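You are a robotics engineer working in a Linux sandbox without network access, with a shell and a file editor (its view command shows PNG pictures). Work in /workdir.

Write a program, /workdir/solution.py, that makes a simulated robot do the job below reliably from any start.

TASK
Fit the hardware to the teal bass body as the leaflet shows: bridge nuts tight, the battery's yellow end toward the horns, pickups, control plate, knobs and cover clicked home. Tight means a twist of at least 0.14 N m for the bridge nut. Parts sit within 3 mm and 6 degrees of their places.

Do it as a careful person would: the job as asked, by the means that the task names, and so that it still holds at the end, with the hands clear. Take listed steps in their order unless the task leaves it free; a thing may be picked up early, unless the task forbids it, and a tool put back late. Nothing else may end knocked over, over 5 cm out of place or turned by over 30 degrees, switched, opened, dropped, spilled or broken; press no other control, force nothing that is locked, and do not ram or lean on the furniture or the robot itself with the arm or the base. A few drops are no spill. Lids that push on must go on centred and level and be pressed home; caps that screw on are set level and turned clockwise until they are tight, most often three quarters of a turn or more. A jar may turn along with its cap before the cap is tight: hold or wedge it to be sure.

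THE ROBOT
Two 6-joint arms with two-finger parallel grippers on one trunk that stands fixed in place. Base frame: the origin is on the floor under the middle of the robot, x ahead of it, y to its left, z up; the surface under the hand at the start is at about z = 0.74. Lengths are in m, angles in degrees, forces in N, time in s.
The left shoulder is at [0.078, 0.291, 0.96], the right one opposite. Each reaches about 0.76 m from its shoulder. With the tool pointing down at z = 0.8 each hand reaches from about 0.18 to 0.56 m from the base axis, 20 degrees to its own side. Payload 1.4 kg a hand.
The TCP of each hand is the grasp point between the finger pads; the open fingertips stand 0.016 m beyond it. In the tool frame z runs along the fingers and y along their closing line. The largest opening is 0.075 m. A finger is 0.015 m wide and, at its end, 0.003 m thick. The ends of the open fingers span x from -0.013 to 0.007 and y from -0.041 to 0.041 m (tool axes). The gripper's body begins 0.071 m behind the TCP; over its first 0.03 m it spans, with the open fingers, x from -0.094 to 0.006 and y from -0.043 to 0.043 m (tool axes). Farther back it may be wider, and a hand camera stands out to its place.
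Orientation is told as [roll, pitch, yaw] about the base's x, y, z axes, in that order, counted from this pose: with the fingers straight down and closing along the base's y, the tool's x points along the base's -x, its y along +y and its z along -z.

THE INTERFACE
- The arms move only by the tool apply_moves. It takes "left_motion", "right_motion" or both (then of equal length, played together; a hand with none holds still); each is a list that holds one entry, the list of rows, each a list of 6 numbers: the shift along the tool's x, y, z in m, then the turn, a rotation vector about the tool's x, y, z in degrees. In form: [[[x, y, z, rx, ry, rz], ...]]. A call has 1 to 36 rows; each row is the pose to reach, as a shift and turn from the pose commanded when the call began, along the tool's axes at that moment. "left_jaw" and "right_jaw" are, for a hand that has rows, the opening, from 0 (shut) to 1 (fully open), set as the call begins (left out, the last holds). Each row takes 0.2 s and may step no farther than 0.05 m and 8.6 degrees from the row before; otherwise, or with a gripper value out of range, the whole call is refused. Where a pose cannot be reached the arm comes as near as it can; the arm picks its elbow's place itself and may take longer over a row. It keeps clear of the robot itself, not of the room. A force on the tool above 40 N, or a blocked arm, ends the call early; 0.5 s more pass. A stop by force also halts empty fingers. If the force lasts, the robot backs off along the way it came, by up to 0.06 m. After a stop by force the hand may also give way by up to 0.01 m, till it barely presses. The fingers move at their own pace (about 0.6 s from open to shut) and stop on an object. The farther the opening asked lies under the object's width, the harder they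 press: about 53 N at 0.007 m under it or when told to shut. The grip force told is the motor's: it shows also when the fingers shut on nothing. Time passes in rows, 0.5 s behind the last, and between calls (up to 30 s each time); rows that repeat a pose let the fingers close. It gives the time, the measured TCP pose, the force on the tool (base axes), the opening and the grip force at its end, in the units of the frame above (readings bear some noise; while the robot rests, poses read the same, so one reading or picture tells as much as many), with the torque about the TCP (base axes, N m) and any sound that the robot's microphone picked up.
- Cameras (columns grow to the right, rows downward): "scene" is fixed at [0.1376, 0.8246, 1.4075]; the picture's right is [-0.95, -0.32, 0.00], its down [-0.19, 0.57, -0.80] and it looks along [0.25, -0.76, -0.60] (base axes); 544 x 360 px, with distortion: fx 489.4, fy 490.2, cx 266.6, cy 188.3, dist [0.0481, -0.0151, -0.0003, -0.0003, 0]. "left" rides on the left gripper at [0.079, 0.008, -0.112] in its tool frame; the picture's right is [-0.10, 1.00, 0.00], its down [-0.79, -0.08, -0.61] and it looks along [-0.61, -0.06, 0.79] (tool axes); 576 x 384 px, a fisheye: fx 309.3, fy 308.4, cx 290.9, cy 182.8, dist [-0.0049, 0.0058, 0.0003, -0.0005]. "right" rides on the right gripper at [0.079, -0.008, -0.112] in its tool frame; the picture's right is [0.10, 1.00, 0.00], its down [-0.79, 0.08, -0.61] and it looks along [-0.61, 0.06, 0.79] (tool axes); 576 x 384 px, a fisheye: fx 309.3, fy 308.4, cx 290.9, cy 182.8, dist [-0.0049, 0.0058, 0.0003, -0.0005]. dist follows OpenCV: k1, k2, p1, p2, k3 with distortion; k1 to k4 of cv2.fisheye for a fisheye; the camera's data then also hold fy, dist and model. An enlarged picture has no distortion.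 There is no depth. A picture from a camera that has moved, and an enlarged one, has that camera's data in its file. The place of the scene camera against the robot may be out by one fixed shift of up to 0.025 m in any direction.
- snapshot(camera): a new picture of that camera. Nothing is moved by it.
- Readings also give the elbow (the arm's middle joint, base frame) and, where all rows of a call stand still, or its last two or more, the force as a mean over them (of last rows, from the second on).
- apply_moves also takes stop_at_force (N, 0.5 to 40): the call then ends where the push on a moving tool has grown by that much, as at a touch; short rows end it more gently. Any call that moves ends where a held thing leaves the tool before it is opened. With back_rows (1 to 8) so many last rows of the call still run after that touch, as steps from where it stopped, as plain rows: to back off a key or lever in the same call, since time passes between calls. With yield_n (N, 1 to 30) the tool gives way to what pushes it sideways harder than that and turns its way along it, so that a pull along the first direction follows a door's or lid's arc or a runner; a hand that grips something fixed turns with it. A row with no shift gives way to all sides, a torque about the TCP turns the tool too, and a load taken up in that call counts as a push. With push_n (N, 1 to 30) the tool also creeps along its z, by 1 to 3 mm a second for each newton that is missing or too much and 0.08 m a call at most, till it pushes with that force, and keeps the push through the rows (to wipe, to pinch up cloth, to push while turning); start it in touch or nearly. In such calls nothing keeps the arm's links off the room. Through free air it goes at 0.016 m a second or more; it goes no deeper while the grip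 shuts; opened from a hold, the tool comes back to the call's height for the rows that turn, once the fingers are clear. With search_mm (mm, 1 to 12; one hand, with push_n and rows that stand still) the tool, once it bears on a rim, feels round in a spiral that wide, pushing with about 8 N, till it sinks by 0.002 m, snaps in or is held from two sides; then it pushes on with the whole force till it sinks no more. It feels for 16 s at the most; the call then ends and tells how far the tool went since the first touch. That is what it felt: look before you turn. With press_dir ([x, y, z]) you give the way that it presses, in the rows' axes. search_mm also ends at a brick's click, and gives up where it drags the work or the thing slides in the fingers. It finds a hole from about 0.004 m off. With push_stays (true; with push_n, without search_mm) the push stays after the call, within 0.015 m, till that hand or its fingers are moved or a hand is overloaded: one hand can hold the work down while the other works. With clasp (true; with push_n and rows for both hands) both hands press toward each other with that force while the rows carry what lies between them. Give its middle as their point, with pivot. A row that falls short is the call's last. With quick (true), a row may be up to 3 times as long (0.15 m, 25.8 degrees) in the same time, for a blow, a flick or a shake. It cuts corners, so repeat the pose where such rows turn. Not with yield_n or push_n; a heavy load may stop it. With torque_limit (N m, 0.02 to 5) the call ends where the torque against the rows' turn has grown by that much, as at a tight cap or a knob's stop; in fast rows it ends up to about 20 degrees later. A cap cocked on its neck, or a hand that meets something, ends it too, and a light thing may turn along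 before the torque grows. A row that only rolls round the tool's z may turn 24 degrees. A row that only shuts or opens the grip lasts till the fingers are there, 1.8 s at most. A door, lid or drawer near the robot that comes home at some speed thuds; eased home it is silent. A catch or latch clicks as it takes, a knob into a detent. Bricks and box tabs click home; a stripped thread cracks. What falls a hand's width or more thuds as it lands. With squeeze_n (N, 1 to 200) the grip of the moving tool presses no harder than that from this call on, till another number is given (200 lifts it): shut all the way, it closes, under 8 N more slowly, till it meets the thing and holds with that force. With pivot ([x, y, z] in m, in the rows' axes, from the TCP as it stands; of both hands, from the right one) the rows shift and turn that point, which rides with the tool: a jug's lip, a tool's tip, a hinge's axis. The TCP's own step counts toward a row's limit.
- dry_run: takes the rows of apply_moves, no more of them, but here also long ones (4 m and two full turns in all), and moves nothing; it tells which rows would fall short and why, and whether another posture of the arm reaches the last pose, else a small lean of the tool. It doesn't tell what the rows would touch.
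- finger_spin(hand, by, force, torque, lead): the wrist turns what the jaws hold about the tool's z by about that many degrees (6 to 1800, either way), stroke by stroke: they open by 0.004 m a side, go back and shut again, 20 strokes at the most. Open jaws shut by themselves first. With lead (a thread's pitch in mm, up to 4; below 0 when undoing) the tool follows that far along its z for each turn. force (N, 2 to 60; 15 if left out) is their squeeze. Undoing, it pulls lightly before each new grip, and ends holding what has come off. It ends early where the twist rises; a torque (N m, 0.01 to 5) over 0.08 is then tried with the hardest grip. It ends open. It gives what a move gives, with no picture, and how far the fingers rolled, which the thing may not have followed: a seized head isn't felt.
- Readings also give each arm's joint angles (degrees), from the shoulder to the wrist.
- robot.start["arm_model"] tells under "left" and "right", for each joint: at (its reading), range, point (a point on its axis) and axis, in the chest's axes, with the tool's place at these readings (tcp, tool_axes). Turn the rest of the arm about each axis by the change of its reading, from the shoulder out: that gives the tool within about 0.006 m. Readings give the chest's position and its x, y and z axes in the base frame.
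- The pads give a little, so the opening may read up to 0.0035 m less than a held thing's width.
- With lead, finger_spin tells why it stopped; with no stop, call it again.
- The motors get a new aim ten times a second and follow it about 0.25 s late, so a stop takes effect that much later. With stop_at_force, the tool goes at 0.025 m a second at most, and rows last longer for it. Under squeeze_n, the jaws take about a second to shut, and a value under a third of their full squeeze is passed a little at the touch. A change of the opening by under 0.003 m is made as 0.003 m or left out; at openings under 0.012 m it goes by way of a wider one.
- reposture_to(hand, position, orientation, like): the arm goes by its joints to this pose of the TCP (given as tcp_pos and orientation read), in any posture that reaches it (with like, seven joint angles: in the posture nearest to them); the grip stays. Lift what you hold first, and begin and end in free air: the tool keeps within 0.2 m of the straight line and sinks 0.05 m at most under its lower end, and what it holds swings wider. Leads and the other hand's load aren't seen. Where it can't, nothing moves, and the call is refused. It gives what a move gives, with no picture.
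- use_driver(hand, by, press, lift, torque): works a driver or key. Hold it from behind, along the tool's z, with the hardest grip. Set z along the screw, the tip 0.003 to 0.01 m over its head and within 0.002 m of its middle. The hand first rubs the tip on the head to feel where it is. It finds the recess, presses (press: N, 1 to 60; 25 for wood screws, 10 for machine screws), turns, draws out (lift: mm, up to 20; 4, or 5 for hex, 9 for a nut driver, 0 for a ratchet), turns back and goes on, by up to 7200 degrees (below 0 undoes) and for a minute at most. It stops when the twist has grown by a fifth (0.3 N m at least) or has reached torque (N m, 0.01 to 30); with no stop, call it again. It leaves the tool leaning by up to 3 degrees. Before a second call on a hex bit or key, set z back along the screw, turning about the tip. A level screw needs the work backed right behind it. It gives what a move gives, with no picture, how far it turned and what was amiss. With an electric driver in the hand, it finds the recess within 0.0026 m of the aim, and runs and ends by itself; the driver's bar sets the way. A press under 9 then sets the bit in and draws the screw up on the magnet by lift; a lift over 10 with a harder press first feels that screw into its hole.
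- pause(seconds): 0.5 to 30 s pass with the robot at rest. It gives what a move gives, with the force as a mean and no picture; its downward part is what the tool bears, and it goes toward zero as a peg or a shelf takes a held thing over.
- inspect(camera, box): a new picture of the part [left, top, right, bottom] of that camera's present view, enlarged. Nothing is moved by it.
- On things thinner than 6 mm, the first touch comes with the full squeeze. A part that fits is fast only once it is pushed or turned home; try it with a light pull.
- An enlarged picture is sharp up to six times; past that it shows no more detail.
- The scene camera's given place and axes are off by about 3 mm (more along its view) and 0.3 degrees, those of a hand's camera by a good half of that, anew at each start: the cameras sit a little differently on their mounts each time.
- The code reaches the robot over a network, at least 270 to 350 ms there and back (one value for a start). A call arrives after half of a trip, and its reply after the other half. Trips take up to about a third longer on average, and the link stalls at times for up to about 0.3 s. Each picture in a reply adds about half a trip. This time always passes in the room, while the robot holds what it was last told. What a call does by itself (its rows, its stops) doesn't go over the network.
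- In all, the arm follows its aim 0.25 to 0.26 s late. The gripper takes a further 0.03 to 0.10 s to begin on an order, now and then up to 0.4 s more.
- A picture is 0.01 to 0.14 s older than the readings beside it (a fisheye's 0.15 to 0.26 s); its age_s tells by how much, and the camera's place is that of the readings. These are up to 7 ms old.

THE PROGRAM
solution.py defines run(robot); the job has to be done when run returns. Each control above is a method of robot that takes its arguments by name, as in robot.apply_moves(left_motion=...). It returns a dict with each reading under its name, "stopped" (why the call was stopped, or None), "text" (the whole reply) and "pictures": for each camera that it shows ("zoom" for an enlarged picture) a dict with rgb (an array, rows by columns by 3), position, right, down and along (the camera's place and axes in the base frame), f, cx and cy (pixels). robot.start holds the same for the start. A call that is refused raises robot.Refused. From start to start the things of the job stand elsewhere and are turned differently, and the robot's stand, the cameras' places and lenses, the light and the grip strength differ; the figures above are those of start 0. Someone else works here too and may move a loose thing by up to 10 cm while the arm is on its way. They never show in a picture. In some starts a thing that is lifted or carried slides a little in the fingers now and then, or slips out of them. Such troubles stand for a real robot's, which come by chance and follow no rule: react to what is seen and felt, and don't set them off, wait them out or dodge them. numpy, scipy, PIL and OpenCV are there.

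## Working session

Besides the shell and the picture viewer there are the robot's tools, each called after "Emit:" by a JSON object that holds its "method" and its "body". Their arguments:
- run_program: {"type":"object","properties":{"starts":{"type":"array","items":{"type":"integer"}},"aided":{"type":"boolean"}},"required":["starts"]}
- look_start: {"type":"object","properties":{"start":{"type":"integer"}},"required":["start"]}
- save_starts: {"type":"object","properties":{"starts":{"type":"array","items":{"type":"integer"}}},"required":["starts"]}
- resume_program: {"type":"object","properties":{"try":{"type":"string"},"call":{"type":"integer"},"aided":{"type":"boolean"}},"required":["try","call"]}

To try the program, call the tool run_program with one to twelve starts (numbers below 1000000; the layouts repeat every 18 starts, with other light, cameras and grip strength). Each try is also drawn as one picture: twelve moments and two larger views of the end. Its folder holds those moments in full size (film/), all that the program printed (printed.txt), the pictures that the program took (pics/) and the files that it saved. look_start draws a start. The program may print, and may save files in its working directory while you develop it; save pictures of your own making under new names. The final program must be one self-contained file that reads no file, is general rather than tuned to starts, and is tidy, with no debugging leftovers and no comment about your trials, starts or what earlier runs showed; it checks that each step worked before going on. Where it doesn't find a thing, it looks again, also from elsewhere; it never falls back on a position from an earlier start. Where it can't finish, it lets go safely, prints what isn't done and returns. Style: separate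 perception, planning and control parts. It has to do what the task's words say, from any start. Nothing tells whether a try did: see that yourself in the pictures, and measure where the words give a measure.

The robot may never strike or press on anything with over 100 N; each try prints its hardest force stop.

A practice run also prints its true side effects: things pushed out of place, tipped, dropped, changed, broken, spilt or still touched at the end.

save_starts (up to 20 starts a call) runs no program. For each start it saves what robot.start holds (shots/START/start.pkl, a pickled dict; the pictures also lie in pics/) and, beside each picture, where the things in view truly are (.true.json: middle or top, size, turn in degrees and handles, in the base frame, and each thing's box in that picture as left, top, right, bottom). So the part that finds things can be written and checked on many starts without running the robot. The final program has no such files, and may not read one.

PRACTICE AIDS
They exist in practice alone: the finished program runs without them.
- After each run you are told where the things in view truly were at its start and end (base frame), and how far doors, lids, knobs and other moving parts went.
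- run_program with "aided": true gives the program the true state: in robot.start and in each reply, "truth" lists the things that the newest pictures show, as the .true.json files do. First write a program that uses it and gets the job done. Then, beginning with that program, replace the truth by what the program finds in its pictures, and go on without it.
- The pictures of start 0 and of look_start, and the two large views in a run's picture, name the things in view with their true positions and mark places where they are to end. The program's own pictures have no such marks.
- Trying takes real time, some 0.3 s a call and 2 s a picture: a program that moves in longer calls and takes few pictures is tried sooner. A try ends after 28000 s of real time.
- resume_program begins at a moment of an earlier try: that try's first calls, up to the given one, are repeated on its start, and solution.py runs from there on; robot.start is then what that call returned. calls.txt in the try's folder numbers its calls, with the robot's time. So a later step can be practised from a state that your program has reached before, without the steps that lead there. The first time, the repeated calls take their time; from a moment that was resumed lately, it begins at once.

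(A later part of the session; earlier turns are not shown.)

```bash
cd /workdir; cat src/20_arm.py src/30_shapes.py src/50_views.py
```

```text
# ======================================================================================
# Models: the arm
# ======================================================================================

class Kinematics:
    """One arm. It truly stands off its readings: in its foot, its joints and its hand."""

    LOW = np.array([-148.0, -88, 2, -88, 2, -118])
    HIGH = np.array([173.0, 118, 175, 88, 178, 118])
    HUB, UPPER, FORE, KINK, WRIST, PALM, CRANK = 0.02, 0.264, 0.245, 0.06, 0.074, 0.1663, 0.044
    STIFFNESS = np.radians([80, 80, 80, 10, 10, 10])
    # How large its errors may be (mm, degrees): the joints' offsets and sag, foot and hand.
    SPREAD = np.r_[[1.5] * 3, [3.0] * 3, [0.7] * 3, 10, 10, 4, 0.5, 0.5, [1.0] * 3, [0.25] * 3]

    def __init__(self, start, hand):
        self.side = 1 if hand == "left" else -1
        points = np.array(start["arm_model"][hand]["point"])
        self.base = np.array([points[0, 0], points[0, 1], points[1, 2]]) + start["chest position"]
        self.set_errors(np.zeros(len(self.SPREAD)))
        self.ideal = copy(self)

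    def set_errors(self, errors):
        self.errors = errors
        self.offset, self.sag, foot, lean, slip, skew = np.split(errors, [6, 9, 12, 14, 17])
        self.foot = shift(self.base + foot * MM) @ turn(np.r_[lean, 0])
        self.hand = shift(slip * MM) @ turn(skew)

    def links(self, q):
        """Frames of the elbow, the two wrist joints and the tool at these true angles."""
        q, s = np.moveaxis(np.asarray(q, float), -1, 0), self.side
        elbow = (self.foot @ turn(Z, -s * q[0]) @ shift(self.HUB, 0, 0) @ turn(Y, q[1])
                 @ shift(0, 0, self.UPPER) @ turn(Y, q[2]))
        wrist = elbow @ shift(-self.KINK, 0, self.FORE) @ turn(Y, q[3])
        palm = wrist @ shift(0, 0, self.WRIST) @ turn(X, -s * (q[4] - 90))
        tool = palm @ turn(Z, -s * q[5]) @ shift(self.CRANK, 0, self.PALM) @ self.hand
        return elbow, wrist, palm, tool

    def forward(self, q):
        return self.links(q)[-1]

    def solve(self, tool):
        """True angles for these tool poses; not a number where they are out of reach."""
        tool = inverse(self.foot) @ tool @ inverse(self.hand)
        x, z = tool[..., :3, 0], tool[..., :3, 2]
        pivot = tool[..., :3, 3] - self.CRANK * x - self.PALM * z
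        azimuth = np.arctan2(pivot[..., 1], pivot[..., 0])
        out = np.stack([np.cos(azimuth), np.sin(azimuth), 0 * azimuth], -1)
        across = np.cross(Z, out)
        pitch = np.arctan2((z * out).sum(-1), z[..., 2]) % (2 * np.pi)
        a = (pivot * out).sum(-1) - self.HUB - self.WRIST * np.sin(pitch)
        b = pivot[..., 2] - self.WRIST * np.cos(pitch)
        fore = np.hypot(self.FORE, self.KINK)
        cosine = (a * a + b * b - self.UPPER ** 2 - fore ** 2) / (2 * self.UPPER * fore)
        bend = np.arccos(np.where(np.abs(cosine) < 1, cosine, np.nan))
        shoulder = np.arctan2(a, b) - np.arctan2(fore * np.sin(bend),
                                                 self.UPPER + fore * np.cos(bend))
        elbow = bend + np.arctan2(self.KINK, self.FORE)
        yaw = np.arcsin(np.clip((z * across).sum(-1), -1, 1))
        zero = out * np.cos(pitch)[..., None] - Z * np.sin(pitch)[..., None]
        roll = np.arctan2((x * np.cross(z, zero)).sum(-1), (x * zero).sum(-1))
        s = self.side
        return np.degrees(np.stack([-s * azimuth, shoulder, elbow, pitch - shoulder - elbow,
                                    np.pi / 2 + s * yaw, -s * roll], -1))

    def pressing(self, tools, points, force):
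        """The angles to aim at, so that the soft joints press each tool down at its point."""
        q, local = self.solve(tools), apply(inverse(tools), points[:, None])
        moved = self.forward(q[:, None] + 0.01 * np.eye(6))[..., 2, :]
        sunk = points[:, 2:] - (moved[..., :3] * local).sum(-1) - moved[..., 3]
        return q + force * sunk / np.radians(0.01) / self.STIFFNESS

    def error(self, q):
        """True angles less their readings."""
        q = np.radians(np.asarray(q, float))
        wrist = 0.12 * np.sin(q[..., 1:4].sum(-1))
        elbow = wrist + 0.48 * np.sin(q[..., 1] + q[..., 2] - np.arctan2(self.KINK, self.FORE))
        shoulder = elbow + 0.85 * np.sin(q[..., 1])
        out = np.zeros(q.shape) + self.offset
        out[..., 1:4] += self.sag * np.stack([shoulder, elbow, wrist], -1)
        return out

    def reading(self, q):
        """What the joints read at these true angles."""
        return q - self.error(q - self.error(q))

    def slack(self, q):
        """Degrees left to the nearest joint limit or to a stretched elbow."""
        read = q - self.error(q)
        room = np.minimum(read - self.LOW, self.HIGH - read).min(-1)
        return np.nan_to_num(np.minimum(room, 0.5 * (read[..., 2] - 24)), nan=-90)


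# ======================================================================================
# Models: shapes made of convex solids, with the edges that a camera can see of them
# ======================================================================================

# How the colour changes from a material to what usually lies beside it (red, green, blue).
CONTRAST = {"black": (1, 1, 1), "brass": (-1, -0.4, 1.4), "yellow": (-1, -0.4, 1.4),
            "blue": (1, 0.5, -1.2), "cream": (-1, -1, -0.5), "teal": (1, -0.5, -0.3),
            "spot": (-1, -1, -1), "grey": (1, 0.3, -0.7),
            "chrome": (0, 0, 0), "steel": (0, 0, 0), "any": (0, 0, 0)}


def rounded(length, width, radius=0.0, x=0.0, y=0.0):
    """Corners of a rectangle, counterclockwise, with rounded corners."""
    arc = np.radians(np.linspace(0, 90, 5 if radius else 1))
    points = [np.c_[x + sx * (length / 2 - radius) + radius * np.cos(arc + k * np.pi / 2),
                    y + sy * (width / 2 - radius) + radius * np.sin(arc + k * np.pi / 2)]
              for k, (sx, sy) in enumerate([(1, 1), (-1, 1), (-1, -1), (1, -1)])]
    return np.vstack(points)


def circle(diameter, x=0.0, y=0.0, sides=24):
    t = np.arange(sides) * 2 * np.pi / sides
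    radius = diameter / (1 + np.cos(np.pi / sides))
    return np.c_[x + radius * np.cos(t), y + radius * np.sin(t)]


def layers(outline, *heights):
    return np.vstack([np.c_[outline, np.full(len(outline), z)] for z in heights])


def brick(length, width, low, high, radius=0.0, x=0.0, y=0.0):
    """Core of a box whose edges are all rounded by that radius."""
    outline = rounded(length - 2 * radius, width - 2 * radius, 0, x, y)
    return layers(outline, low + radius, high - radius)


class Solid:
    """The convex hull of some points (mm), grown by a radius."""

    def __init__(self, points, material="any", radius=0.0):
        hull = ConvexHull(np.asarray(points, float) * MM)
        self.material, self.radius = material, radius * MM
        self.corners = hull.points[hull.vertices]
        self.facets = hull.points[hull.simplices]
        self.normals = hull.equations[:, :3]
        self.planes = np.unique(hull.equations.round(7), axis=0) - [0, 0, 0, self.radius]
        self.creases = []
        for i, others in enumerate(hull.neighbors):
            for k, j in enumerate(others):
                if j > i and angle(self.normals[i], self.normals[j]) > 1:
                    a, b = hull.points[np.delete(hull.simplices[i], k)]
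                    self.creases.append((a, b, self.normals[i], self.normals[j]))

    def depth(self, points):
        """How far the points lie inside (below zero: about how far outside)."""
        return -(points @ self.planes[:, :3].T + self.planes[:, 3]).max(-1)

    def hides(self, eye, points, margin=0.0):
        rate = (points - eye) @ self.planes[:, :3].T
        start = self.planes[:, :3] @ eye + self.planes[:, 3] - margin
        when = -start / np.where(np.abs(rate) < 1e-12, 1e-12, rate)
        enter = np.where(rate < 0, when, 0).max(-1)
        return enter < np.where(rate < 0, 1, np.minimum(when, 1)).min(-1)


@dataclass
class Mark:
    """A line drawn on a face (mm), counterclockwise round its material, seen from outside."""
    points: np.ndarray
    material: str = "any"
    weight: float = 1.0
    normal: tuple = (0, 0, 1)
    closed: bool = True
    fillet: float = 0.0


@dataclass
class Edges:
    points: np.ndarray
    along: np.ndarray
    outward: np.ndarray
    weight: np.ndarray
    contrast: np.ndarray

    def __getitem__(self, keep):
        return Edges(*(column[keep] for column in vars(self).values()))


class Shape:
    """Solids and marks, sampled along their edges and over their faces."""

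    def __init__(self, solids, marks=(), step=2.0, creases=0.5):
        self.solids, self.marks, self.step = list(solids), list(marks), step * MM
        rows = []
        for owner, solid in enumerate(self.solids):
            for a, b, first, second in solid.creases:
                sharp = creases if angle(first, second) > 50 else 0.0
                rows += self._sample(a, b, first, second, solid.radius, 1.0, sharp, owner,
                                     solid.material)
        for mark in marks:
            points, normal = mark.points * MM, np.array(mark.normal, float)
            count = len(points) - (not mark.closed)
            for a, b in zip(points[:count], np.roll(points, -1, 0)):
                rows += self._sample(a, b, normal, unit(np.cross(b - a, normal)),
                                     mark.fillet * MM, mark.weight, 0.0, -1, mark.material)
        columns = [np.array(column) for column in zip(*rows)]
        point, _, first, second, radius, _, _, owners, _ = columns
        materials = np.array([solid.material for solid in self.solids] + [""])[owners]
        keep = np.ones(len(rows), bool)
        for owner, solid in enumerate(self.solids):
            one, other = (solid.depth(point + a * (radius[:, None] + 0.2 * MM) - b * 0.2 * MM) > 0
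                          for a, b in ((first, second), (second, first)))
            buried = np.where(materials == solid.material, one | other, one & other)
            keep &= ~buried | np.isin(owners, (owner, -1))
        (self.point, self.along, self.first, self.second, self.radius, self.weight, self.sharp,
         self.owner, self.contrast) = (column[keep] for column in columns)
        if self.solids:
            self._sample_faces()

    def _sample(self, a, b, first, second, radius, weight, sharp, owner, material):
        length = np.linalg.norm(b - a)
        count = max(1, round(length / self.step))
        share = weight * length / count / self.step
        return [(a + (b - a) * (k + 0.5) / count, unit(b - a), first, second, radius, share,
                 sharp, owner, unit(CONTRAST[material])) for k in range(count)]

    def _sample_faces(self, count=240):
        facets = np.vstack([solid.facets for solid in self.solids])
        normals = np.vstack([solid.normals for solid in self.solids])
        owners = np.concatenate([[k] * len(s.facets) for k, s in enumerate(self.solids)])
        area = np.linalg.norm(np.cross(facets[:, 1] - facets[:, 0], facets[:, 2] - facets[:, 0]),
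                              axis=1)
        pick = np.searchsorted(np.cumsum(area) / area.sum(), (np.arange(count) + 0.5) / count)
        mix = np.random.default_rng(0).dirichlet([1.5] * 3, count)
        radius = np.array([solid.radius for solid in self.solids])[owners[pick], None]
        points = (facets[pick] * mix[..., None]).sum(1) + radius * normals[pick]
        free = np.max([s.depth(points + 0.2 * MM * normals[pick]) for s in self.solids], 0) < 0
        self.skin, self.skin_normal = points[free], normals[pick][free]
        self.skin_owner = owners[pick][free]
        self.hull = np.vstack([solid.corners + solid.radius * 0.85 * np.sign(
            solid.corners - solid.corners.mean(0)) for solid in self.solids])
        self.reach = np.linalg.norm(self.hull, axis=1).max()

    def depth(self, points):
        return np.max([solid.depth(points) for solid in self.solids], 0)

    def hides(self, eye, points, margin=0.0):
        hidden = np.zeros(len(points), bool)
        for solid in self.solids:
            hidden |= solid.hides(eye, points, margin)
        return hidden

    def _unhidden(self, eye, points, owner):
        seen = np.ones(len(points), bool)
        for k, solid in enumerate(self.solids):
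            others = owner != k
            if others.any():
                seen[others] &= ~solid.hides(eye, points[others], -0.15 * MM)
        return seen

    def edges(self, eye):
        """The outlines, creases and marks that show from this point of the shape's frame."""
        sight = unit(eye - self.point)
        a, b = (self.first * sight).sum(1), (self.second * sight).sum(1)
        mark = self.owner < 0
        rim = np.where(mark, (self.radius > 0) & (a > 0.1) & (b < 0.05), a * b < 0)
        flat = mark & (self.radius == 0) & (a > 0.15)
        crease = ~mark & (a > 0.12) & (b > 0.12) & (self.sharp > 0)
        keep = np.flatnonzero(rim | flat | crease)
        middle = unit(self.first[keep] + self.second[keep])
        side = unit(np.cross(self.along[keep], sight[keep]))
        side *= np.sign((side * middle).sum(1, keepdims=True))
        crease, flat = crease[keep], flat[keep]
        outward = np.where(crease[:, None], middle, side)
        points = self.point[keep] + self.radius[keep, None] * outward
        edges = Edges(points, self.along[keep],
                      np.where(flat[:, None], self.second[keep], outward),
                      self.weight[keep] * np.where(crease, self.sharp[keep], 1.0),
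                      self.contrast[keep] * ~crease[:, None])
        return edges[self._unhidden(eye, points, self.owner[keep])]

    def faces(self, eye):
        """Points of the faces that show from there, and the solid that each lies on."""
        facing = (unit(eye - self.skin) * self.skin_normal).sum(1) > 0.2
        points, owner = self.skin[facing], self.skin_owner[facing]
        seen = self._unhidden(eye, points, owner)
        return points[seen], owner[seen]


# ======================================================================================
# Perception: pictures, and fitting shapes to their edges
# ======================================================================================

class View:
    """A picture with its lens, the camera's place and the things known to block its sight."""

    def __init__(self, picture):
        self.rgb = np.asarray(picture["rgb"])
        self.size = np.array(self.rgb.shape[1::-1])
        u, _, v = np.linalg.svd(np.array([picture[k] for k in ("right", "down", "along")], float))
        self.pose = frame(*(u @ v), picture["position"])
        self.focal = np.array([picture["f"], picture.get("fy", picture["f"])], float)
        self.centre = np.array([picture["cx"], picture["cy"]], float)
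        self.lens, self.dist = picture.get("model"), np.array(picture.get("dist", []), float)
        self.hand = self.read = self.local = None
        self.blockers = []
        self.white = np.ones(3)
        self.cache = {}

    @property
    def eye(self):
        return self.pose[:3, 3]

    def _pixels(self, local):
        x, y, z, k = local[..., 0], local[..., 1], local[..., 2], self.dist
        if self.lens == "fisheye":
            r = np.hypot(x, y) + 1e-12
            t = np.arctan2(r, z)
            gain = t * np.polyval(np.r_[k[::-1], 1], t * t) / r
            return np.stack([x * gain, y * gain], -1) * self.focal + self.centre
        x, y = x / np.maximum(z, 1e-4), y / np.maximum(z, 1e-4)
        if self.lens:
            r = np.minimum(x * x + y * y, 1.5)
            gain = 1 + r * (k[0] + r * (k[1] + r * k[4]))
            x, y = (x * gain + 2 * k[2] * x * y + k[3] * (r + 2 * x * x),
                    y * gain + 2 * k[3] * x * y + k[2] * (r + 2 * y * y))
        return np.stack([x, y], -1) * self.focal + self.centre

    def project(self, points):
        return self._pixels((np.asarray(points, float) - self.eye) @ self.pose[:3, :3])

    def rays(self, pixels):
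        """Directions (base axes) in which these pixels look."""
        flat = (np.asarray(pixels, float) - self.centre) / self.focal
        guess = flat.copy()
        for _ in range(5):
            r = np.linalg.norm(guess, axis=-1, keepdims=True) + 1e-12
            local = np.concatenate([guess * np.sin(r) / r, np.cos(r)] if self.lens == "fisheye"
                                   else [guess, np.ones_like(r)], -1)
            guess += flat - (self._pixels(local) - self.centre) / self.focal
        return unit(local) @ self.pose[:3, :3].T

    def ground(self, pixels, height):
        """Where these pixels lie on the level at that height."""
        rays = self.rays(pixels)
        return self.eye + rays * (height - self.eye[2]) / np.minimum(rays[..., 2:], -0.05)

    def scale(self, point):
        """Pixels per metre at that point."""
        local = apply(inverse(self.pose), point)
        depth = np.linalg.norm(local) if self.lens == "fisheye" else max(local[2], 0.02)
        return self.focal[0] / depth

    def shows(self, points, border=3, blockers=()):
        pixels = self.project(points)
        seen = ((pixels > border) & (pixels < self.size - 1 - border)).all(-1)
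        mine = [(shape, self.pose @ pose, 1.5 * MM) for shape, pose in self.blockers]
        for shape, pose, margin in mine + list(blockers):
            if seen.any():
                back = inverse(pose)
                seen[seen] = ~shape.hides(apply(back, self.eye), apply(back, points[seen]), margin)
        return seen

    def clear(self):
        """The pixels that the camera's own hand does not cover."""
        if "clear" not in self.cache:
            columns, rows = (np.arange(1.5, n, 4) for n in self.size)
            far = self.eye + self.rays(np.stack(np.meshgrid(columns, rows), -1).reshape(-1, 2))
            mask = self.shows(far, 0).reshape(len(rows), -1).astype(np.uint8)
            mask = cv2.erode(mask, np.ones((3, 3), np.uint8))
            self.cache["clear"] = cv2.resize(mask, tuple(self.size.tolist())) > 0
        return self.cache["clear"]

    def balance(self, white):
        self.white, self.cache = white, {}

    def smooth(self, octave):
        """The picture in balanced colours, blurred for steps of 2 ** octave pixels."""
        if octave not in self.cache:
            image = self.rgb.astype(np.float32) * (self.white.mean() / self.white).astype("f")
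            self.cache[octave] = cv2.GaussianBlur(image, (0, 0), 0.55 * 2 ** octave)
        return self.cache[octave]


def sample(image, pixels):
    flat = np.asarray(pixels, np.float32).reshape(-1, 2)
    count = len(flat)
    flat = np.vstack([flat, np.zeros((256 - count % 256, 2), np.float32)]).reshape(-1, 256, 2)
    values = cv2.remap(image, flat, None, cv2.INTER_LINEAR, borderMode=cv2.BORDER_REPLICATE)
    return values.reshape((-1,) + image.shape[2:])[:count].reshape(
        np.shape(pixels)[:-1] + image.shape[2:])


@dataclass
class Match:
    """Edges of a picture found across the edges of a shape: three for each sample."""
    pixels: np.ndarray
    normal: np.ndarray
    slope: np.ndarray
    offset: np.ndarray
    strength: np.ndarray
    weight: np.ndarray
    grain: float


def match_edges(view, shape, pose, span, pivot, blockers=()):
    """Search the picture within span (m) of each edge; slope is in pixels per m and radian."""
    edges = shape.edges(apply(inverse(pose), view.eye))
    points = apply(pose, edges.points)
    keep = view.shows(points, 3, blockers)
    if keep.sum() < 4:
        return None
    edges, points = edges[keep], points[keep]
    pixels = view.project(points)
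    lens = np.stack([view.project(points + 1e-4 * axis) - pixels for axis in (X, Y, Z)], -1) / 1e-4
    scale = np.median(np.linalg.norm(lens, axis=(1, 2))) / np.sqrt(2)
    along = np.einsum("nij,nj->ni", lens, edges.along @ pose[:3, :3].T)
    length = np.linalg.norm(along, axis=1)
    along = unit(along)
    normal = along[:, ::-1] * [1, -1]
    outward = np.einsum("nij,nj->ni", lens, edges.outward @ pose[:3, :3].T)
    normal *= np.where((normal * outward).sum(1, keepdims=True) < 0, -1, 1)
    push = np.einsum("ni,nij->nj", normal, lens)
    slope = np.c_[push, np.cross(points - pivot, push)]

    reach = max(3.0, span * scale)
    octave = int(np.clip(np.log2(reach / 7), 0, 3))
    stride = 2 ** octave
    count = int(np.ceil(reach / stride))
    steps = np.arange(-count - 2, count + 3) * stride
    sideways = np.array([-1, 0, 1]) * np.clip(shape.step * scale / 3, 1, 4)
    profile = sample(view.smooth(octave), pixels[:, None, None] + steps[:, None, None]
                     * normal[:, None, None] + sideways[:, None] * along[:, None, None]).mean(2)
    change = (profile[:, 2:] - profile[:, :-2]) / 2
    size = np.linalg.norm(change, axis=2) / np.sqrt(3)
    before, here, after = size[:, :-2], size[:, 1:-1], size[:, 2:]
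    floor = 1.0 + 0.022 * profile[:, 2:-2].mean(2)
    strength = here ** 2 / (here ** 2 + floor ** 2) * (0.8 + 0.2 * here / (here + 8 * floor))
    strength *= (here >= before) & (here > after)
    strength *= np.where(np.einsum("nsc,nc->ns", change[:, 1:-1], edges.contrast) < 0, 0.15, 1)
    fine = 0.5 * (before - after) / np.minimum(before - 2 * here + after, -1e-6)
    offset = steps[2:-2] + stride * np.clip(fine, -0.5, 0.5)
    best = np.argsort(-strength * np.exp(-0.5 * (offset / reach) ** 2), 1)[:, :3]
    weight = edges.weight * np.minimum(length / scale, 1)
    return Match(pixels, normal, slope, np.take_along_axis(offset, best, 1),
                 np.take_along_axis(strength, best, 1), weight,
                 max(0.6 * stride, 0.12 * MM * scale))


@dataclass
class Fit:
    """A fitted pose, the share of its edges that the pictures bear out, and how sure it is."""
    pose: np.ndarray
    support: float = 0.0
    length: float = 0.0
    information: np.ndarray = field(default_factory=lambda: np.zeros((6, 6)))


def doubt(position, rotation, axes=np.eye(4)):
    """Information matrix of a pose known to so many mm and degrees along these axes."""
    sigma = np.r_[np.broadcast_to(position, 3) * MM, np.radians(np.broadcast_to(rotation, 3))]
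    both = np.kron(np.eye(2), axes[:3, :3])
    return both @ np.diag(sigma ** -2.0) @ both.T


def fit_shape(shape, guess, views, prior, spans, pivot=None, blockers=(), start=None):
    """Move a shape until its edges lie on those of the pictures, searching so many mm."""
    pivot = guess[:3, 3] if pivot is None else pivot

    def placed(move):
        return shift(pivot + move[:3]) @ turn(np.degrees(move[3:])) @ shift(-pivot) @ guess

    move = np.zeros(6)
    if start is not None:
        change = start @ inverse(guess)
        move = np.r_[apply(change, pivot) - pivot, np.radians(twist(change)[3:])]
    result = Fit(placed(move))
    for span in spans:
        matches = [match_edges(view, shape, placed(move), span * MM, pivot + move[:3], blockers)
                   for view in views]
        matches = [match for match in matches if match]
        if not matches:
            return Fit(placed(move))
        slope, offset, strength, weight = (np.concatenate([getattr(m, k) for m in matches])
                                           for k in ("slope", "offset", "strength", "weight"))
        grain = np.concatenate([np.full(len(m.weight), m.grain) for m in matches])
        wide = span * MM * np.linalg.norm(slope[:, :3], axis=1)
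        step = np.zeros(6)
        for share in (0.6, 0.4, 0.25, 0.15, 0.1):
            sigma = np.maximum(share * wide, 1.3 * grain)[:, None]
            miss = offset - (slope @ step)[:, None]
            odds = strength * np.exp(-0.5 * (miss / sigma) ** 2)
            belief = odds / (odds.sum(1, keepdims=True) + 0.25)
            trust = weight / (1.5 * np.maximum(grain, 0.5 * sigma[:, 0])) ** 2
            information = (slope * (trust * belief.sum(1))[:, None]).T @ slope
            pull = slope.T @ (trust * (belief * miss).sum(1)) - prior @ (move + step)
            step += np.linalg.solve(information + prior, pull)
        move += step
        miss = (offset - (slope @ step)[:, None]) / (2 * grain[:, None])
        borne = (strength * np.exp(-0.5 * miss ** 2)).max(1)
        result = Fit(placed(move), borne @ weight / weight.sum(), weight.sum() * shape.step,
                     information)
    return result


def fit_part(kind, guess, view, prior, spans, pivot, blockers=()):
    """Fit a part to one view, which tells its distance only as well as it shows its size."""
    ray = apply(guess, kind.middle) - view.eye
    unsure = np.r_[ray, 0, 0, 0] * MM / kind.size
    wider = np.linalg.inv(np.linalg.inv(prior) + np.outer(unsure, unsure))
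    fit = fit_shape(kind.shape, guess, [view], wider, spans, pivot, blockers)
    change = fit.pose @ inverse(guess)
    move = np.r_[apply(change, pivot) - pivot, np.radians(twist(change)[3:])]
    return replace(fit, pose=shift(-unsure[:3] * (unsure @ wider @ move)) @ fit.pose)


def fit_held(kind, pose, tool, down, view, play, blockers):
    """Fit a part between the fingers. It may have slid or swung, but that has to show clearly."""
    slide, pivot = np.r_[down, 0, 0, 0] * 2.5 * MM, apply(tool, 0.008 * Z)
    prior = np.linalg.inv(np.linalg.inv(doubt((play, 0.4, play), (0.5, 3, 0.5), tool))
                          + np.outer(slide, slide))

    def oddness(other):
        return np.dot(gap(other @ shift(kind.middle), pose @ shift(kind.middle)), (8, 0.015))

    asides = np.arange(0.0025, kind.size / 4, 0.005)
    moves = [*np.outer((0, 0.004, 0.008, 0.012), down), *np.outer([asides, -asides], tool[:3, 0]),
             *np.outer((-0.0015, 0.0015), tool[:3, 1])]
    best = fit_part(kind, pose, view, prior, (2, 1.5, 1, 0.7, 0.5), pivot, blockers)
    for swung, move in product((0, -12, 12), moves):
        guess = shift(pivot + move) @ turn(tool[:3, 1], swung) @ shift(-pivot) @ pose
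        if best.support - oddness(best.pose) < 0.8 - oddness(guess):
            fit = fit_part(kind, guess, view, prior / 3, (3, 2, 1.5, 1, 0.7, 0.5), pivot, blockers)
            if fit.support - oddness(fit.pose) > best.support - oddness(best.pose) + 0.02:
                best = fit
    return best
```

```bash
cd /workdir; cat src/80_handling.py
```

```text
# ======================================================================================
# Control: taking parts, setting them down and putting them in
# ======================================================================================

STROKE_STEP, HOP, HOME, CLICK_FORCES = 5, 0.005, 0.0018, (10, 18, 26, 33)


def nearest_twin(kind, seat, pose):
    """The seat, turned as the part may be so that it is nearest to this pose."""
    if kind.round:
        return shift(seat[:3, 3]) @ swing(pose[:3, 2], seat[:3, 2]) @ spin(pose)
    return min(seat @ kind.twins, key=lambda twin: gap(twin, pose)[1])


class Hold:
    """A part between an arm's fingers; the grip is its pose in the tool's frame."""

    def __init__(self, arm, part, grip, carry):
        self.arm, self.part, self.kind, self.rough = arm, part, part.kind, carry.rough
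        self.width = arm.opening if carry.rough else carry.width
        self.way_back = replace(carry, place=arm.tool, grasp=inverse(grip), rest=part.pose)
        self.set_grip(grip)

    def set_grip(self, grip):
        shape = self.kind.shape
        self.grip, self.arm.load = grip, apply(grip, np.vstack([shape.hull, shape.skin[::4]]))

    @property
    def pose(self):
        return self.arm.tool @ self.grip

    @property
    def firm(self):
        least = max(0.005, self.width / 3) if self.rough else self.width - 0.0045
        return least < self.arm.opening < self.width + 0.003

    def move(self, by):
        """Take the part to be so much off from where it was thought to be."""
        self.set_grip(inverse(self.arm.tool) @ shift(by) @ self.pose)

    def tool_for(self, pose):
        return pose @ inverse(self.grip)

    def check(self):
        if not self.firm:
            raise Trouble(f"the {self.kind.name} is not in the fingers as it should be")

    def refit(self, view, play, blockers=()):
        """See how the part sits in the fingers, where it was known to so many mm."""
        self.check()
        tool = self.arm.tool
        fit = fit_held(self.kind, self.pose, tool, -upward(tool), view, play, blockers)
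        if fit.support < 0.25:
            raise Trouble(f"the {self.kind.name} does not show in the fingers")
        self.set_grip(inverse(tool) @ fit.pose)
        return fit

    def look(self, play):
        """Make sure of the part in the fingers; how a pinched one sits is left open."""
        self.check()
        if not self.rough:
            self.refit(self.arm.enlarge(apply(self.pose, self.kind.shape.hull), 0.012), play)

    def lower(self, pose, beyond):
        """Go down gently to this pose of the part, and so much farther as far as it can."""
        self.arm.glide(self.tool_for(shift(0, 0, -beyond) @ pose), stride=0.003, bearing=True)
        self.check()

    def release(self, spare, carried=True):
        """Stop pressing and open the fingers by that much."""
        self.arm.load = None
        self.arm.relax()
        self.arm.set_jaw(self.width + spare, 3)
        if carried:
            self.part.pose = self.pose


class Fitter:
    """Brings one part after another to its seat."""

    def __init__(self, bench):
        self.bench, self.hold, self.stance = bench, None, None

    def plan(self, part, seat):
        """The next carry; the clutter counts for less if there is no safe way otherwise."""
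        bench, best, least = self.bench, None, np.inf
        arms = {hand: arm.kinematics for hand, arm in bench.arms.items()}
        for doubted, risk in ((0, 0), (0.005, 1), (0.015, 4), (1, 6)):
            terrain = bench.room_for(part, doubted)
            for rough in (False, True):
                if least > 5 + risk:
                    carry = (plan_pinch(terrain, arms, part, bench.rng) if rough
                             else plan_carry(terrain, arms, part, seat))
                    if carry and carry.risk + risk + 2 * rough < least:
                        best, least = carry, carry.risk + risk + 2 * rough
        drag = plan_drag(bench.room_for(part, 0.005), arms, part) if least > 7 else None
        return drag if drag and drag.risk < least else best

    def sight(self, arm, part):
        """The pose of a loose part as the hand over it sees it."""
        kind, view = part.kind, arm.enlarge(part.hull, 0.014)
        flat = gap(flattened(kind, part.pose), np.eye(4))[1] < 3
        prior = doubt((4, 4, 1.2), (0.7, 0.7, 5) if flat else (3, 3, 5))
        blockers = [(self.bench.terrain([part], 1), np.eye(4), 0.0)]
        fit = max((fit_part(kind, part.pose, view, prior, spans + (2, 1.5, 1, 0.7), part.centre,
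                            blockers) for spans in ((3,), (7, 5, 3))), key=lambda fit: fit.support)
        if fit.support < 0.4:
            part.studied = False
            raise Trouble(f"the {kind.name} does not lie as it did")
        return fit.pose

    def come_over(self, part, move):
        """Bring the hand close over a part; returns its arm and the move's pick as now seen."""
        bench, self.stance = self.bench, move.pick
        arm, terrain = bench.use(move.hand), bench.terrain(doubted=0.015)
        over = approach(terrain, arm.kinematics, move.pick, move.opening)
        top = layers(part.hull[:, :2], part.hull[:, 2].max())
        aside = vantage(terrain, arm.kinematics, arm.lens, over, top, bench.rng)
        arm.go(terrain, *((over, move.opening) if aside is None else (aside, OPEN)), 0.008)
        seen = self.sight(arm, part)
        if part.kind.round:
            seen = nearest_twin(part.kind, seen, part.pose)
        tool, part.pose = seen @ inverse(part.pose) @ move.pick, seen
        if aside is not None:
            arm.go(terrain, approach(terrain, arm.kinematics, tool, move.opening), move.opening,
                   0.008)
        tips = finger_points(tool[None], FINGER_END, move.opening)[0, :, 2].min()
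        above = hovering(tool, max(part.hull[:, 2].max() - tips + 0.005, 0.022))
        arm.glide(above)
        arm.settle_at(above, 0.0012, 2)
        return arm, tool

    def drag(self, part, drag):
        """Slide a part along under the tips of the closed fingers."""
        arm, tool = self.come_over(part, drag)
        self.bench.shunned.append(tool)
        arm.set_jaw(0)
        arm.glide(hovering(tool, -0.003), stride=0.004, bearing=True)
        start, part.studied = arm.tool, False
        moves = shift(np.outer(np.linspace(0, 1, 12), drag.move))
        points = apply(moves, apply(tool @ inverse(drag.pick), drag.point)[None])[:, 0]
        arm.bear_down(start, points[0], 3)
        arm.follow(arm.kinematics.pressing(moves @ start, points, 3), 0.004, bearing=True)
        arm.relax()
        part.pose = shift((arm.tool - start)[:3, 3] * [1, 1, 0]) @ part.pose
        arm.rise(HOVER)

    def take(self, part, carry):
        """Close the fingers on a part, lift it and see how it sits in them."""
        arm, tool = self.come_over(part, carry)
        arm.descend(tool)
        grip = inverse(arm.tool) @ tool @ inverse(carry.grasp)
        arm.set_jaw(0, 3, 200 * part.kind.size + 4 if carry.rough else 200)
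        grip = shift(0, -apply(grip, carry.grasp[:3, 3])[1], 0) @ grip
        self.hold, part.studied = Hold(arm, part, grip, carry), False
        self.hold.check()
        self.bench.loose.remove(part)
        arm.rise(HOVER + 0.005)
        self.hold.look(1.2)

    def let_go(self, spare, note):
        hold, self.hold = self.hold, None
        hold.release(spare)
        note(hold.part)
        hold.arm.rise(HOVER)

    def set_down(self, carry):
        """Put the held part where the carry ends, so that it comes to lie as planned."""
        bench, hold, arm, self.stance = self.bench, self.hold, self.hold.arm, carry.place
        pose = carry.place @ inverse(carry.grasp)
        tool = hold.tool_for(nearest_twin(hold.kind, pose, carry.place @ hold.grip))
        arm.go(bench.terrain(doubted=0.015), arm.kinematics.solve(hovering(tool)), None, 0.008)
        with suppress(Trouble):
            hold.look(0.4)
        hold.check()
        pose = nearest_twin(hold.kind, pose, hold.pose)
        arm.settle_at(hold.tool_for(shift(0, 0, 0.008) @ pose), 0.002, 2)
        for beyond in (0.005, 0.009):
            hold.lower(pose, beyond)
            if (pose - hold.pose)[2, 3] < beyond - 0.003:
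                break
        self.let_go(WIDE, bench.loose.append)
        part, ground = hold.part, apply(carry.rest, hold.kind.shape.hull)[:, 2].min()
        part.pose = lay_down(part.kind, flattened(part.kind, part.pose) @ spin(part.pose),
                             np.r_[part.centre[:2], ground])
        part.studied = not carry.rough

    def see_seat(self, view, kind, number, hidden=()):
        """Where a seat truly is: by the body with all its parts, then by what it is cut into."""
        bench, pivot = self.bench, (self.bench.body @ kind.seat(number))[:3, 3]
        others = [part for part in bench.fitted if part is not bench.seated(kind, number)]
        placed = [(part.kind.shape, part.kind.seat(part.number)) for part in others]
        hidden = [*hidden, *((part.kind.shape, part.pose, 2 * MM) for part in bench.fitted
                             if part not in others)]
        whole = fit_assembly(view, bench.body, placed, pivot, hidden)
        if whole.support < 0.33:
            raise Trouble(f"the seat of the {kind.name} does not show")
        if whole.support > 0.45 and gap(level(whole.pose, BODY_TOP), bench.body)[0] > 0.002:
            bench.settle(whole.pose, bench.mat)
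        bearer, place = (kind.host.shape, kind.host.seat(0)) if kind.host else (BODY, np.eye(4))
        hidden += [(shape, whole.pose @ pose, MM) for shape, pose in placed if shape is not bearer]
        hidden += [(BODY_BLOCK, whole.pose, -0.5 * MM)] * (bearer is not BODY)
        fit = fit_shape(bearer, whole.pose @ place, [view], doubt((0.7, 0.7, 0.4), (0.2, 0.2, 0.5)),
                        (1.5, 1, 0.7, 0.5), pivot, hidden)
        return (fit.pose @ inverse(place) if fit.support > 0.4 else whole.pose) @ kind.seat(number)

    def aim(self, number):
        """The seat, as one picture shows it together with the held part."""
        hold, kind = self.hold, self.hold.kind
        seat = self.bench.body @ kind.seat(number)
        view = hold.arm.enlarge(np.vstack([apply(pose, kind.shape.hull)
                                           for pose in (seat, hold.pose)]), 0.028)
        hold.refit(view, 0.3, [(BODY_BLOCK, self.bench.body, 0.0)]
                   + [(part.kind.shape, part.pose, 0.5 * MM) for part in self.bench.fitted])
        seat = self.see_seat(view, kind, number, [(kind.shape, hold.pose, MM)])
        return nearest_twin(kind, seat, hold.pose), view

    def enter(self, carry, number):
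        """Hop the held part onto its seat until it sinks in; returns the seat as last seen."""
        bench, hold, arm, kind = self.bench, self.hold, self.hold.arm, self.hold.kind
        entry, caught = kind.entry * MM, {NUT: 2, KNOB: 8}.get(kind, 3.5) * MM
        seat = nearest_twin(kind, bench.body @ kind.seat(number), carry.place @ hold.grip)
        terrain, tool = bench.terrain(doubted=0.015), hold.tool_for(shift(0, 0, entry) @ seat)
        arm.go(terrain, approach(terrain, arm.kinematics, tool, arm.opening, arm.load, 0.012), None,
               0.008)
        seat, _ = self.aim(number)
        height = (hold.pose - seat)[2, 3]
        if height > entry + 0.017:
            arm.settle_at(hold.tool_for(shift(0, 0, height) @ seat), 0.001, 3)
        arm.settle_at(hold.tool_for(shift(0, 0, entry + HOP + MM) @ seat), 0.0004, 3)
        seat, _ = self.aim(number)
        drift, farther, unsure = np.zeros(3), 0.0, False
        for attempt in range(20):
            gauging = unsure or kind is NUT and attempt % 6 == 1  # on the pin's tip, for its height
            aside = (0.0055 * arm.tool[:3, 1] if gauging else
                     0.5 * MM * np.sqrt(max(attempt - 2, 0)) * turn(Z, 137 * attempt)[:3, 0])
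            arm.settle_at(hold.tool_for(shift(aside + (entry + HOP) * Z) @ seat), 0.0004, 3)
            hold.lower(shift(aside - drift + entry * Z) @ seat, 0.003)
            arm.bear_down(arm.tool, apply(hold.pose, kind.middle), 4.5)
            landed = (hold.pose - seat)[:3, 3] - aside
            seat, view = self.aim(number)
            sunk = entry - (hold.pose - seat)[2, 3]
            if sunk > caught and not gauging:
                return seat
            unsure = sunk > 0.0035 and not gauging
            if not unsure:
                drift += 0.4 * landed * [1, 1, 0]
                ray = unit(hold.pose[:3, 3] - view.eye)
                error = np.clip(sunk / ray[2], -0.003, 0.003)
                hold.move(error * ray)
                farther += error
            if abs(farther) > 0.0085:
                raise Trouble(f"the {kind.name} does not come down on the rim of its seat")
            arm.rise(HOP + MM + max(sunk, 0))
        raise Trouble(f"the {kind.name} does not enter its seat")

    def press(self, arm, tool, point, forces, play=np.inf):
        """Press with growing force until a click is heard; tells whether it was.

        If the tool stays above its pose by more than the play, the part is perched on something.
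        """
        link, snaps, perched = self.bench.link, self.bench.link.snaps, False
        with suppress(Trouble):
            for force in forces:
                stopped = arm.bear_down(tool, point, force)["stopped"]
                perched = (arm.tool - tool)[2, 3] > play and link.snaps == snaps
                if stopped or perched or link.snaps > snaps:
                    break
        arm.relax()
        if perched:
            raise Trouble("the part does not go down into its seat")
        return link.snaps > snaps

    def insert(self, carry, number):
        """Put the held part into its seat, as deep as the fingers can take it, and let go."""
        bench, hold, arm, kind = self.bench, self.hold, self.hold.arm, self.hold.kind
        snaps, self.stance, hold.part.number = bench.link.snaps, carry.place, number
        seat = self.enter(carry, number)
        pose = shift(0, 0, (seat - hold.pose)[2, 3] + 0.006 * (kind is NUT)) @ hold.pose
        tool, point = hold.tool_for(pose), apply(pose, kind.middle)
        if kind is NUT or hand_fits(bench.room_for(hold.part, 1), tool[None],
                                    hold.width + RELEASE)[0]:
            hold.lower(pose, 0.004)
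            self.press(arm, tool, point, *((CLICK_FORCES, 0.0028) if kind.clicks else ((4,),)))
        else:
            hold.lower(shift(0, 0, kind.let_go * MM) @ pose, 0.0)
        hold.part.fast = kind is not NUT and (bench.link.snaps > snaps or not kind.clicks)
        self.let_go(RELEASE + MM, bench.seat)

    def see_fitted(self, view, part):
        """How far above its seat a view shows a fitted part; None if it does not show it there."""
        kind, bench = part.kind, self.bench
        seat = self.see_seat(view, kind, part.number)
        body = seat @ inverse(kind.seat(part.number))
        blockers = [(BODY_BLOCK, body, 0.0)] + [
            (other.kind.shape, body @ inverse(bench.body) @ other.pose, 0.0)
            for other in bench.fitted if other is not part]
        fits = [fit_shape(kind.shape, shift(0, 0, height) @ seat, [view],
                          doubt((0.4, 0.4, 3), (1.5, 1.5, 0.7)), (2.5, 2, 1.5, 1, 0.7, 0.5),
                          blockers=blockers) for height in np.arange(0, kind.entry, 3.5) * MM]
        fit = max(fits, key=lambda fit: fit.support - np.interp(
            (fit.pose - seat)[2, 3], (-0.003, -0.002, 0, 0.02), (0.2, 0, 0, 0.12)))
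        colour = colour_match(view, kind, fit.pose, blockers, BODY_TOP + 0.003)
        there = (fit.support > 0.45 and fit.length > kind.size
                 and colour > (0.6 if kind is COVER else 0.25))
        return (fit.pose - seat)[2, 3] if there else None

    def measure(self, arm, part):
        """How far above its seat a fitted part stands, seen by this arm or else from elsewhere.

        A part that should be home by now is given a second look if it does not seem so.
        """
        bench, views, heights = self.bench, [], []
        while len(views) < 3 and len(heights) <= part.fast and min(heights, default=1) > HOME:
            if views or arm is None or angle(apply(arm.tool, arm.lens.eye) - part.centre, Z) < 16:
                arm = bench.look_at(part.centre, part.kind.size, views)
            arm.back_off(bench.terrain(doubted=1), 0.003)
            if arm.opening < OPEN - 0.003:
                arm.set_jaw(OPEN)
            views.append(arm.enlarge(part.hull, 0.028))
            height = self.see_fitted(views[-1], part)
            heights += [] if height is None else [height]
        if not heights:
            bench.loosen(part)
            raise Trouble(f"the {part.kind.name} is not in its seat")
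        return min(heights)

    def push_home(self, part):
        """Press on a part that lies in its seat with the tips of the closed fingers."""
        bench, kind = self.bench, part.kind
        terrain = bench.terrain(doubted=1)
        points = apply(part.pose, [(x, 0, 0) for x in ((-0.02, 0.02) if kind is PLATE else (0,))])
        points[:, 2] = terrain.height(points)
        (tools, points), costs = fingertips_at(points), {}
        for hand, arm in bench.arms.items():
            costs[hand] = stance_costs(terrain, arm.kinematics, shift(0, 0, 0.004) @ tools, 0.0)
            fits = np.isfinite(costs[hand])
            costs[hand][fits] += 5 * ~can_press(arm.kinematics, tools[fits], points[fits])
        hand = min(HANDS, key=lambda hand: costs[hand].min())
        best = costs[hand].argmin()
        if not np.isfinite(costs[hand][best]):
            raise Trouble(f"no way to press the {kind.name}")
        arm, tool, point = bench.use(hand), tools[best], points[best]
        bench.shunned.append(tool)
        arm.go(terrain, arm.kinematics.solve(hovering(tool, 0.025)), 0.0, 0.006)
        arm.settle_at(hovering(tool, 0.008), 0.001, 3)
        arm.glide(hovering(tool, -0.003), stride=0.003, bearing=True)
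        part.fast |= self.press(arm, tool, point, CLICK_FORCES if kind.clicks else (8,))
        arm.rise(HOVER)
        return arm

    def turning_ways(self, part, arm, terrain):
        """The tool's poses along the best clockwise stroke on a nut, and how far it turns."""
        best, step = (0, None), STROKE_STEP
        for tilt in np.arange(-30, 46, 7.5):
            tools = (shift(part.pose[:3, 3] + 0.011 * Z) @ turn(Z, -np.arange(0, 720, step))
                     @ turn(Y, tilt) @ DOWN @ shift(0, 0, 0.003 - TIP))
            q = arm.kinematics.solve(tools)
            fits = np.isfinite(stance_costs(terrain, arm.kinematics, tools, 0.0237 + 0.008))
            fits[1:] &= np.abs(np.diff(q, axis=0)).max(1) < 3 * step
            for first in np.flatnonzero(fits[:len(fits) // 2]):
                count = np.cumprod(fits[first:first + 44]).sum()
                if step * (count - 1) - abs(tilt) > best[0]:
                    best = (step * (count - 1) - abs(tilt), tools[first:first + count])
        return best

    def tighten(self, part, height, torque=0.3):
        """Screw a nut down its stud, stroke by stroke, until it takes that twist."""
        bench, width = self.bench, 0.0237
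        terrain = bench.terrain([part], 1)
        ways = {hand: self.turning_ways(part, arm, terrain) for hand, arm in bench.arms.items()}
        hand = max(HANDS, key=lambda hand: ways[hand][0])
        if ways[hand][0] < 15:
            raise Trouble("no room to turn the bridge nut")
        arm, way = bench.use(hand), ways[hand][1]
        arm.go(bench.terrain(doubted=1), arm.kinematics.solve(hovering(way[len(way) // 2])), OPEN,
               0.006)
        view = arm.enlarge(part.hull, 0.028)
        way = shift((self.see_seat(view, NUT, part.number) - part.pose)[:3, 3]) @ way
        arm.set_jaw(width + 0.008)
        arm.settle_at(shift(0, 0, height + 0.018) @ way[len(way) // 2], 0.001, 2)
        back = way[len(way) // 2::-1]
        turned = 0.0
        while turned < 10 * 360:
            lift = shift(0, 0, max(height - turned / 360 * MM, 0))
            arm.follow(arm.kinematics.solve(lift @ back), sweep=8)
            arm.settle_at(lift @ way[0], 0.001, 2)
            arm.set_jaw(0, 3)
            if not 0.019 < arm.opening < 0.026:
                raise Trouble("the bridge nut is not between the fingers")
            before = arm.reading("ft_torque")[2]
            reply = arm.follow(arm.kinematics.solve(lift @ way), sweep=6, bearing=True,
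                               torque_limit=torque)
            tight = reply["stopped"] and self.wring(arm, part, before, torque) > 0.7 * torque
            reached = np.argmin([gap(arm.tool, tool)[1] for tool in way])
            arm.relax()
            arm.set_jaw(width + 0.008)
            if tight:
                part.fast = True
                arm.rise(HOVER)
                return arm
            turned, back = turned + max(reached * STROKE_STEP, 30), way[reached::-1]
        raise Trouble("the bridge nut does not get tight")

    def wring(self, arm, part, before, torque):
        """Turn a gripped nut on by a few degrees, up to that twist; returns the twist felt."""
        start, felt = arm.tool, []
        for degrees in np.arange(2, 15, 1.5):
            tool = shift(part.centre) @ turn(Z, -degrees) @ shift(-part.centre) @ start
            arm.glide(tool, bearing=True, settle=3)
            felt.append(arm.reading("ft_torque")[2] - before)
            if min(felt[-2:]) > torque:
                break
        return np.sort(felt)[-2:].mean()

    def bring(self, kind, number):
        """Put a loose part into that seat, by as many carries as it takes; returns the last arm."""
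        bench = self.bench
        part = bench.seek(kind)
        for _ in range(6):
            if not part.studied:
                bench.study(part)
            carry = self.plan(part, bench.body @ kind.seat(number))
            if not carry:
                raise Trouble(f"no way to take the {kind.name} to its seat")
            if isinstance(carry, Drag):
                self.drag(part, carry)
                continue
            self.take(part, carry)
            if carry.rest is None:
                self.insert(carry, number)
                return bench.arms[carry.hand]
            self.set_down(carry)
        raise Trouble(f"the {kind.name} does not come to lie as it is needed")

    def fit(self, kind, number):
        """Fill a seat, or go on with the part that is in it, and see that the part is home."""
        arm = None if self.bench.seated(kind, number) else self.bring(kind, number)
        part = self.bench.seated(kind, number)
        height = self.measure(arm, part)
        for _ in range(5):
            if height > HOME or not part.fast:
                arm = self.tighten(part, height) if kind is NUT else self.push_home(part)
                height = self.measure(arm, part)
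        part.home = height <= HOME
        if not part.home:
            raise Trouble(f"the {kind.name} does not go home")
        if not part.fast:
            print(f"The {kind.name} is pressed home, but it was not heard to click.")

    def recover(self):
        """After a mishap: put back what is still held, and get both hands open and clear."""
        bench, hold = self.bench, self.hold
        if self.stance is not None:
            bench.shunned.append(self.stance)
        if hold and hold.firm:
            if hold.part in bench.loose:
                bench.loose.remove(hold.part)
            with suppress(Trouble):
                hold.arm.relax()
                hold.arm.back_off(bench.terrain(doubted=1))
                self.set_down(hold.way_back)
                hold.part.studied = False
        if self.hold:
            self.give_up()
        for arm in bench.arms.values():
            with suppress(Trouble):
                arm.relax()
                arm.back_off(bench.terrain(doubted=0.015))
        self.stance = None

    def give_up(self):
        """Open the fingers where they are, after lowering what they may still hold."""
        bench, hold, arm = self.bench, self.hold, self.hold.arm
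        self.hold, taken, held = None, hold.part not in bench.loose, arm.opening > 0.004
        if taken and held:
            hull = apply(hold.pose, hold.kind.shape.hull)
            drop = (hull[:, 2] - bench.terrain(doubted=1).height(hull).clip(TABLE_TOP)).min()
            with suppress(Trouble):
                arm.glide(shift(0, 0, -max(drop, 0)) @ arm.tool, stride=0.006, bearing=True)
        hold.release(max(arm.opening - hold.width, 0) + WIDE, taken)
        if taken and bench.over_seat(hold.part):
            bench.seat(hold.part)
        elif taken:
            (bench.loosen if held else bench.lose)(hold.part)
```

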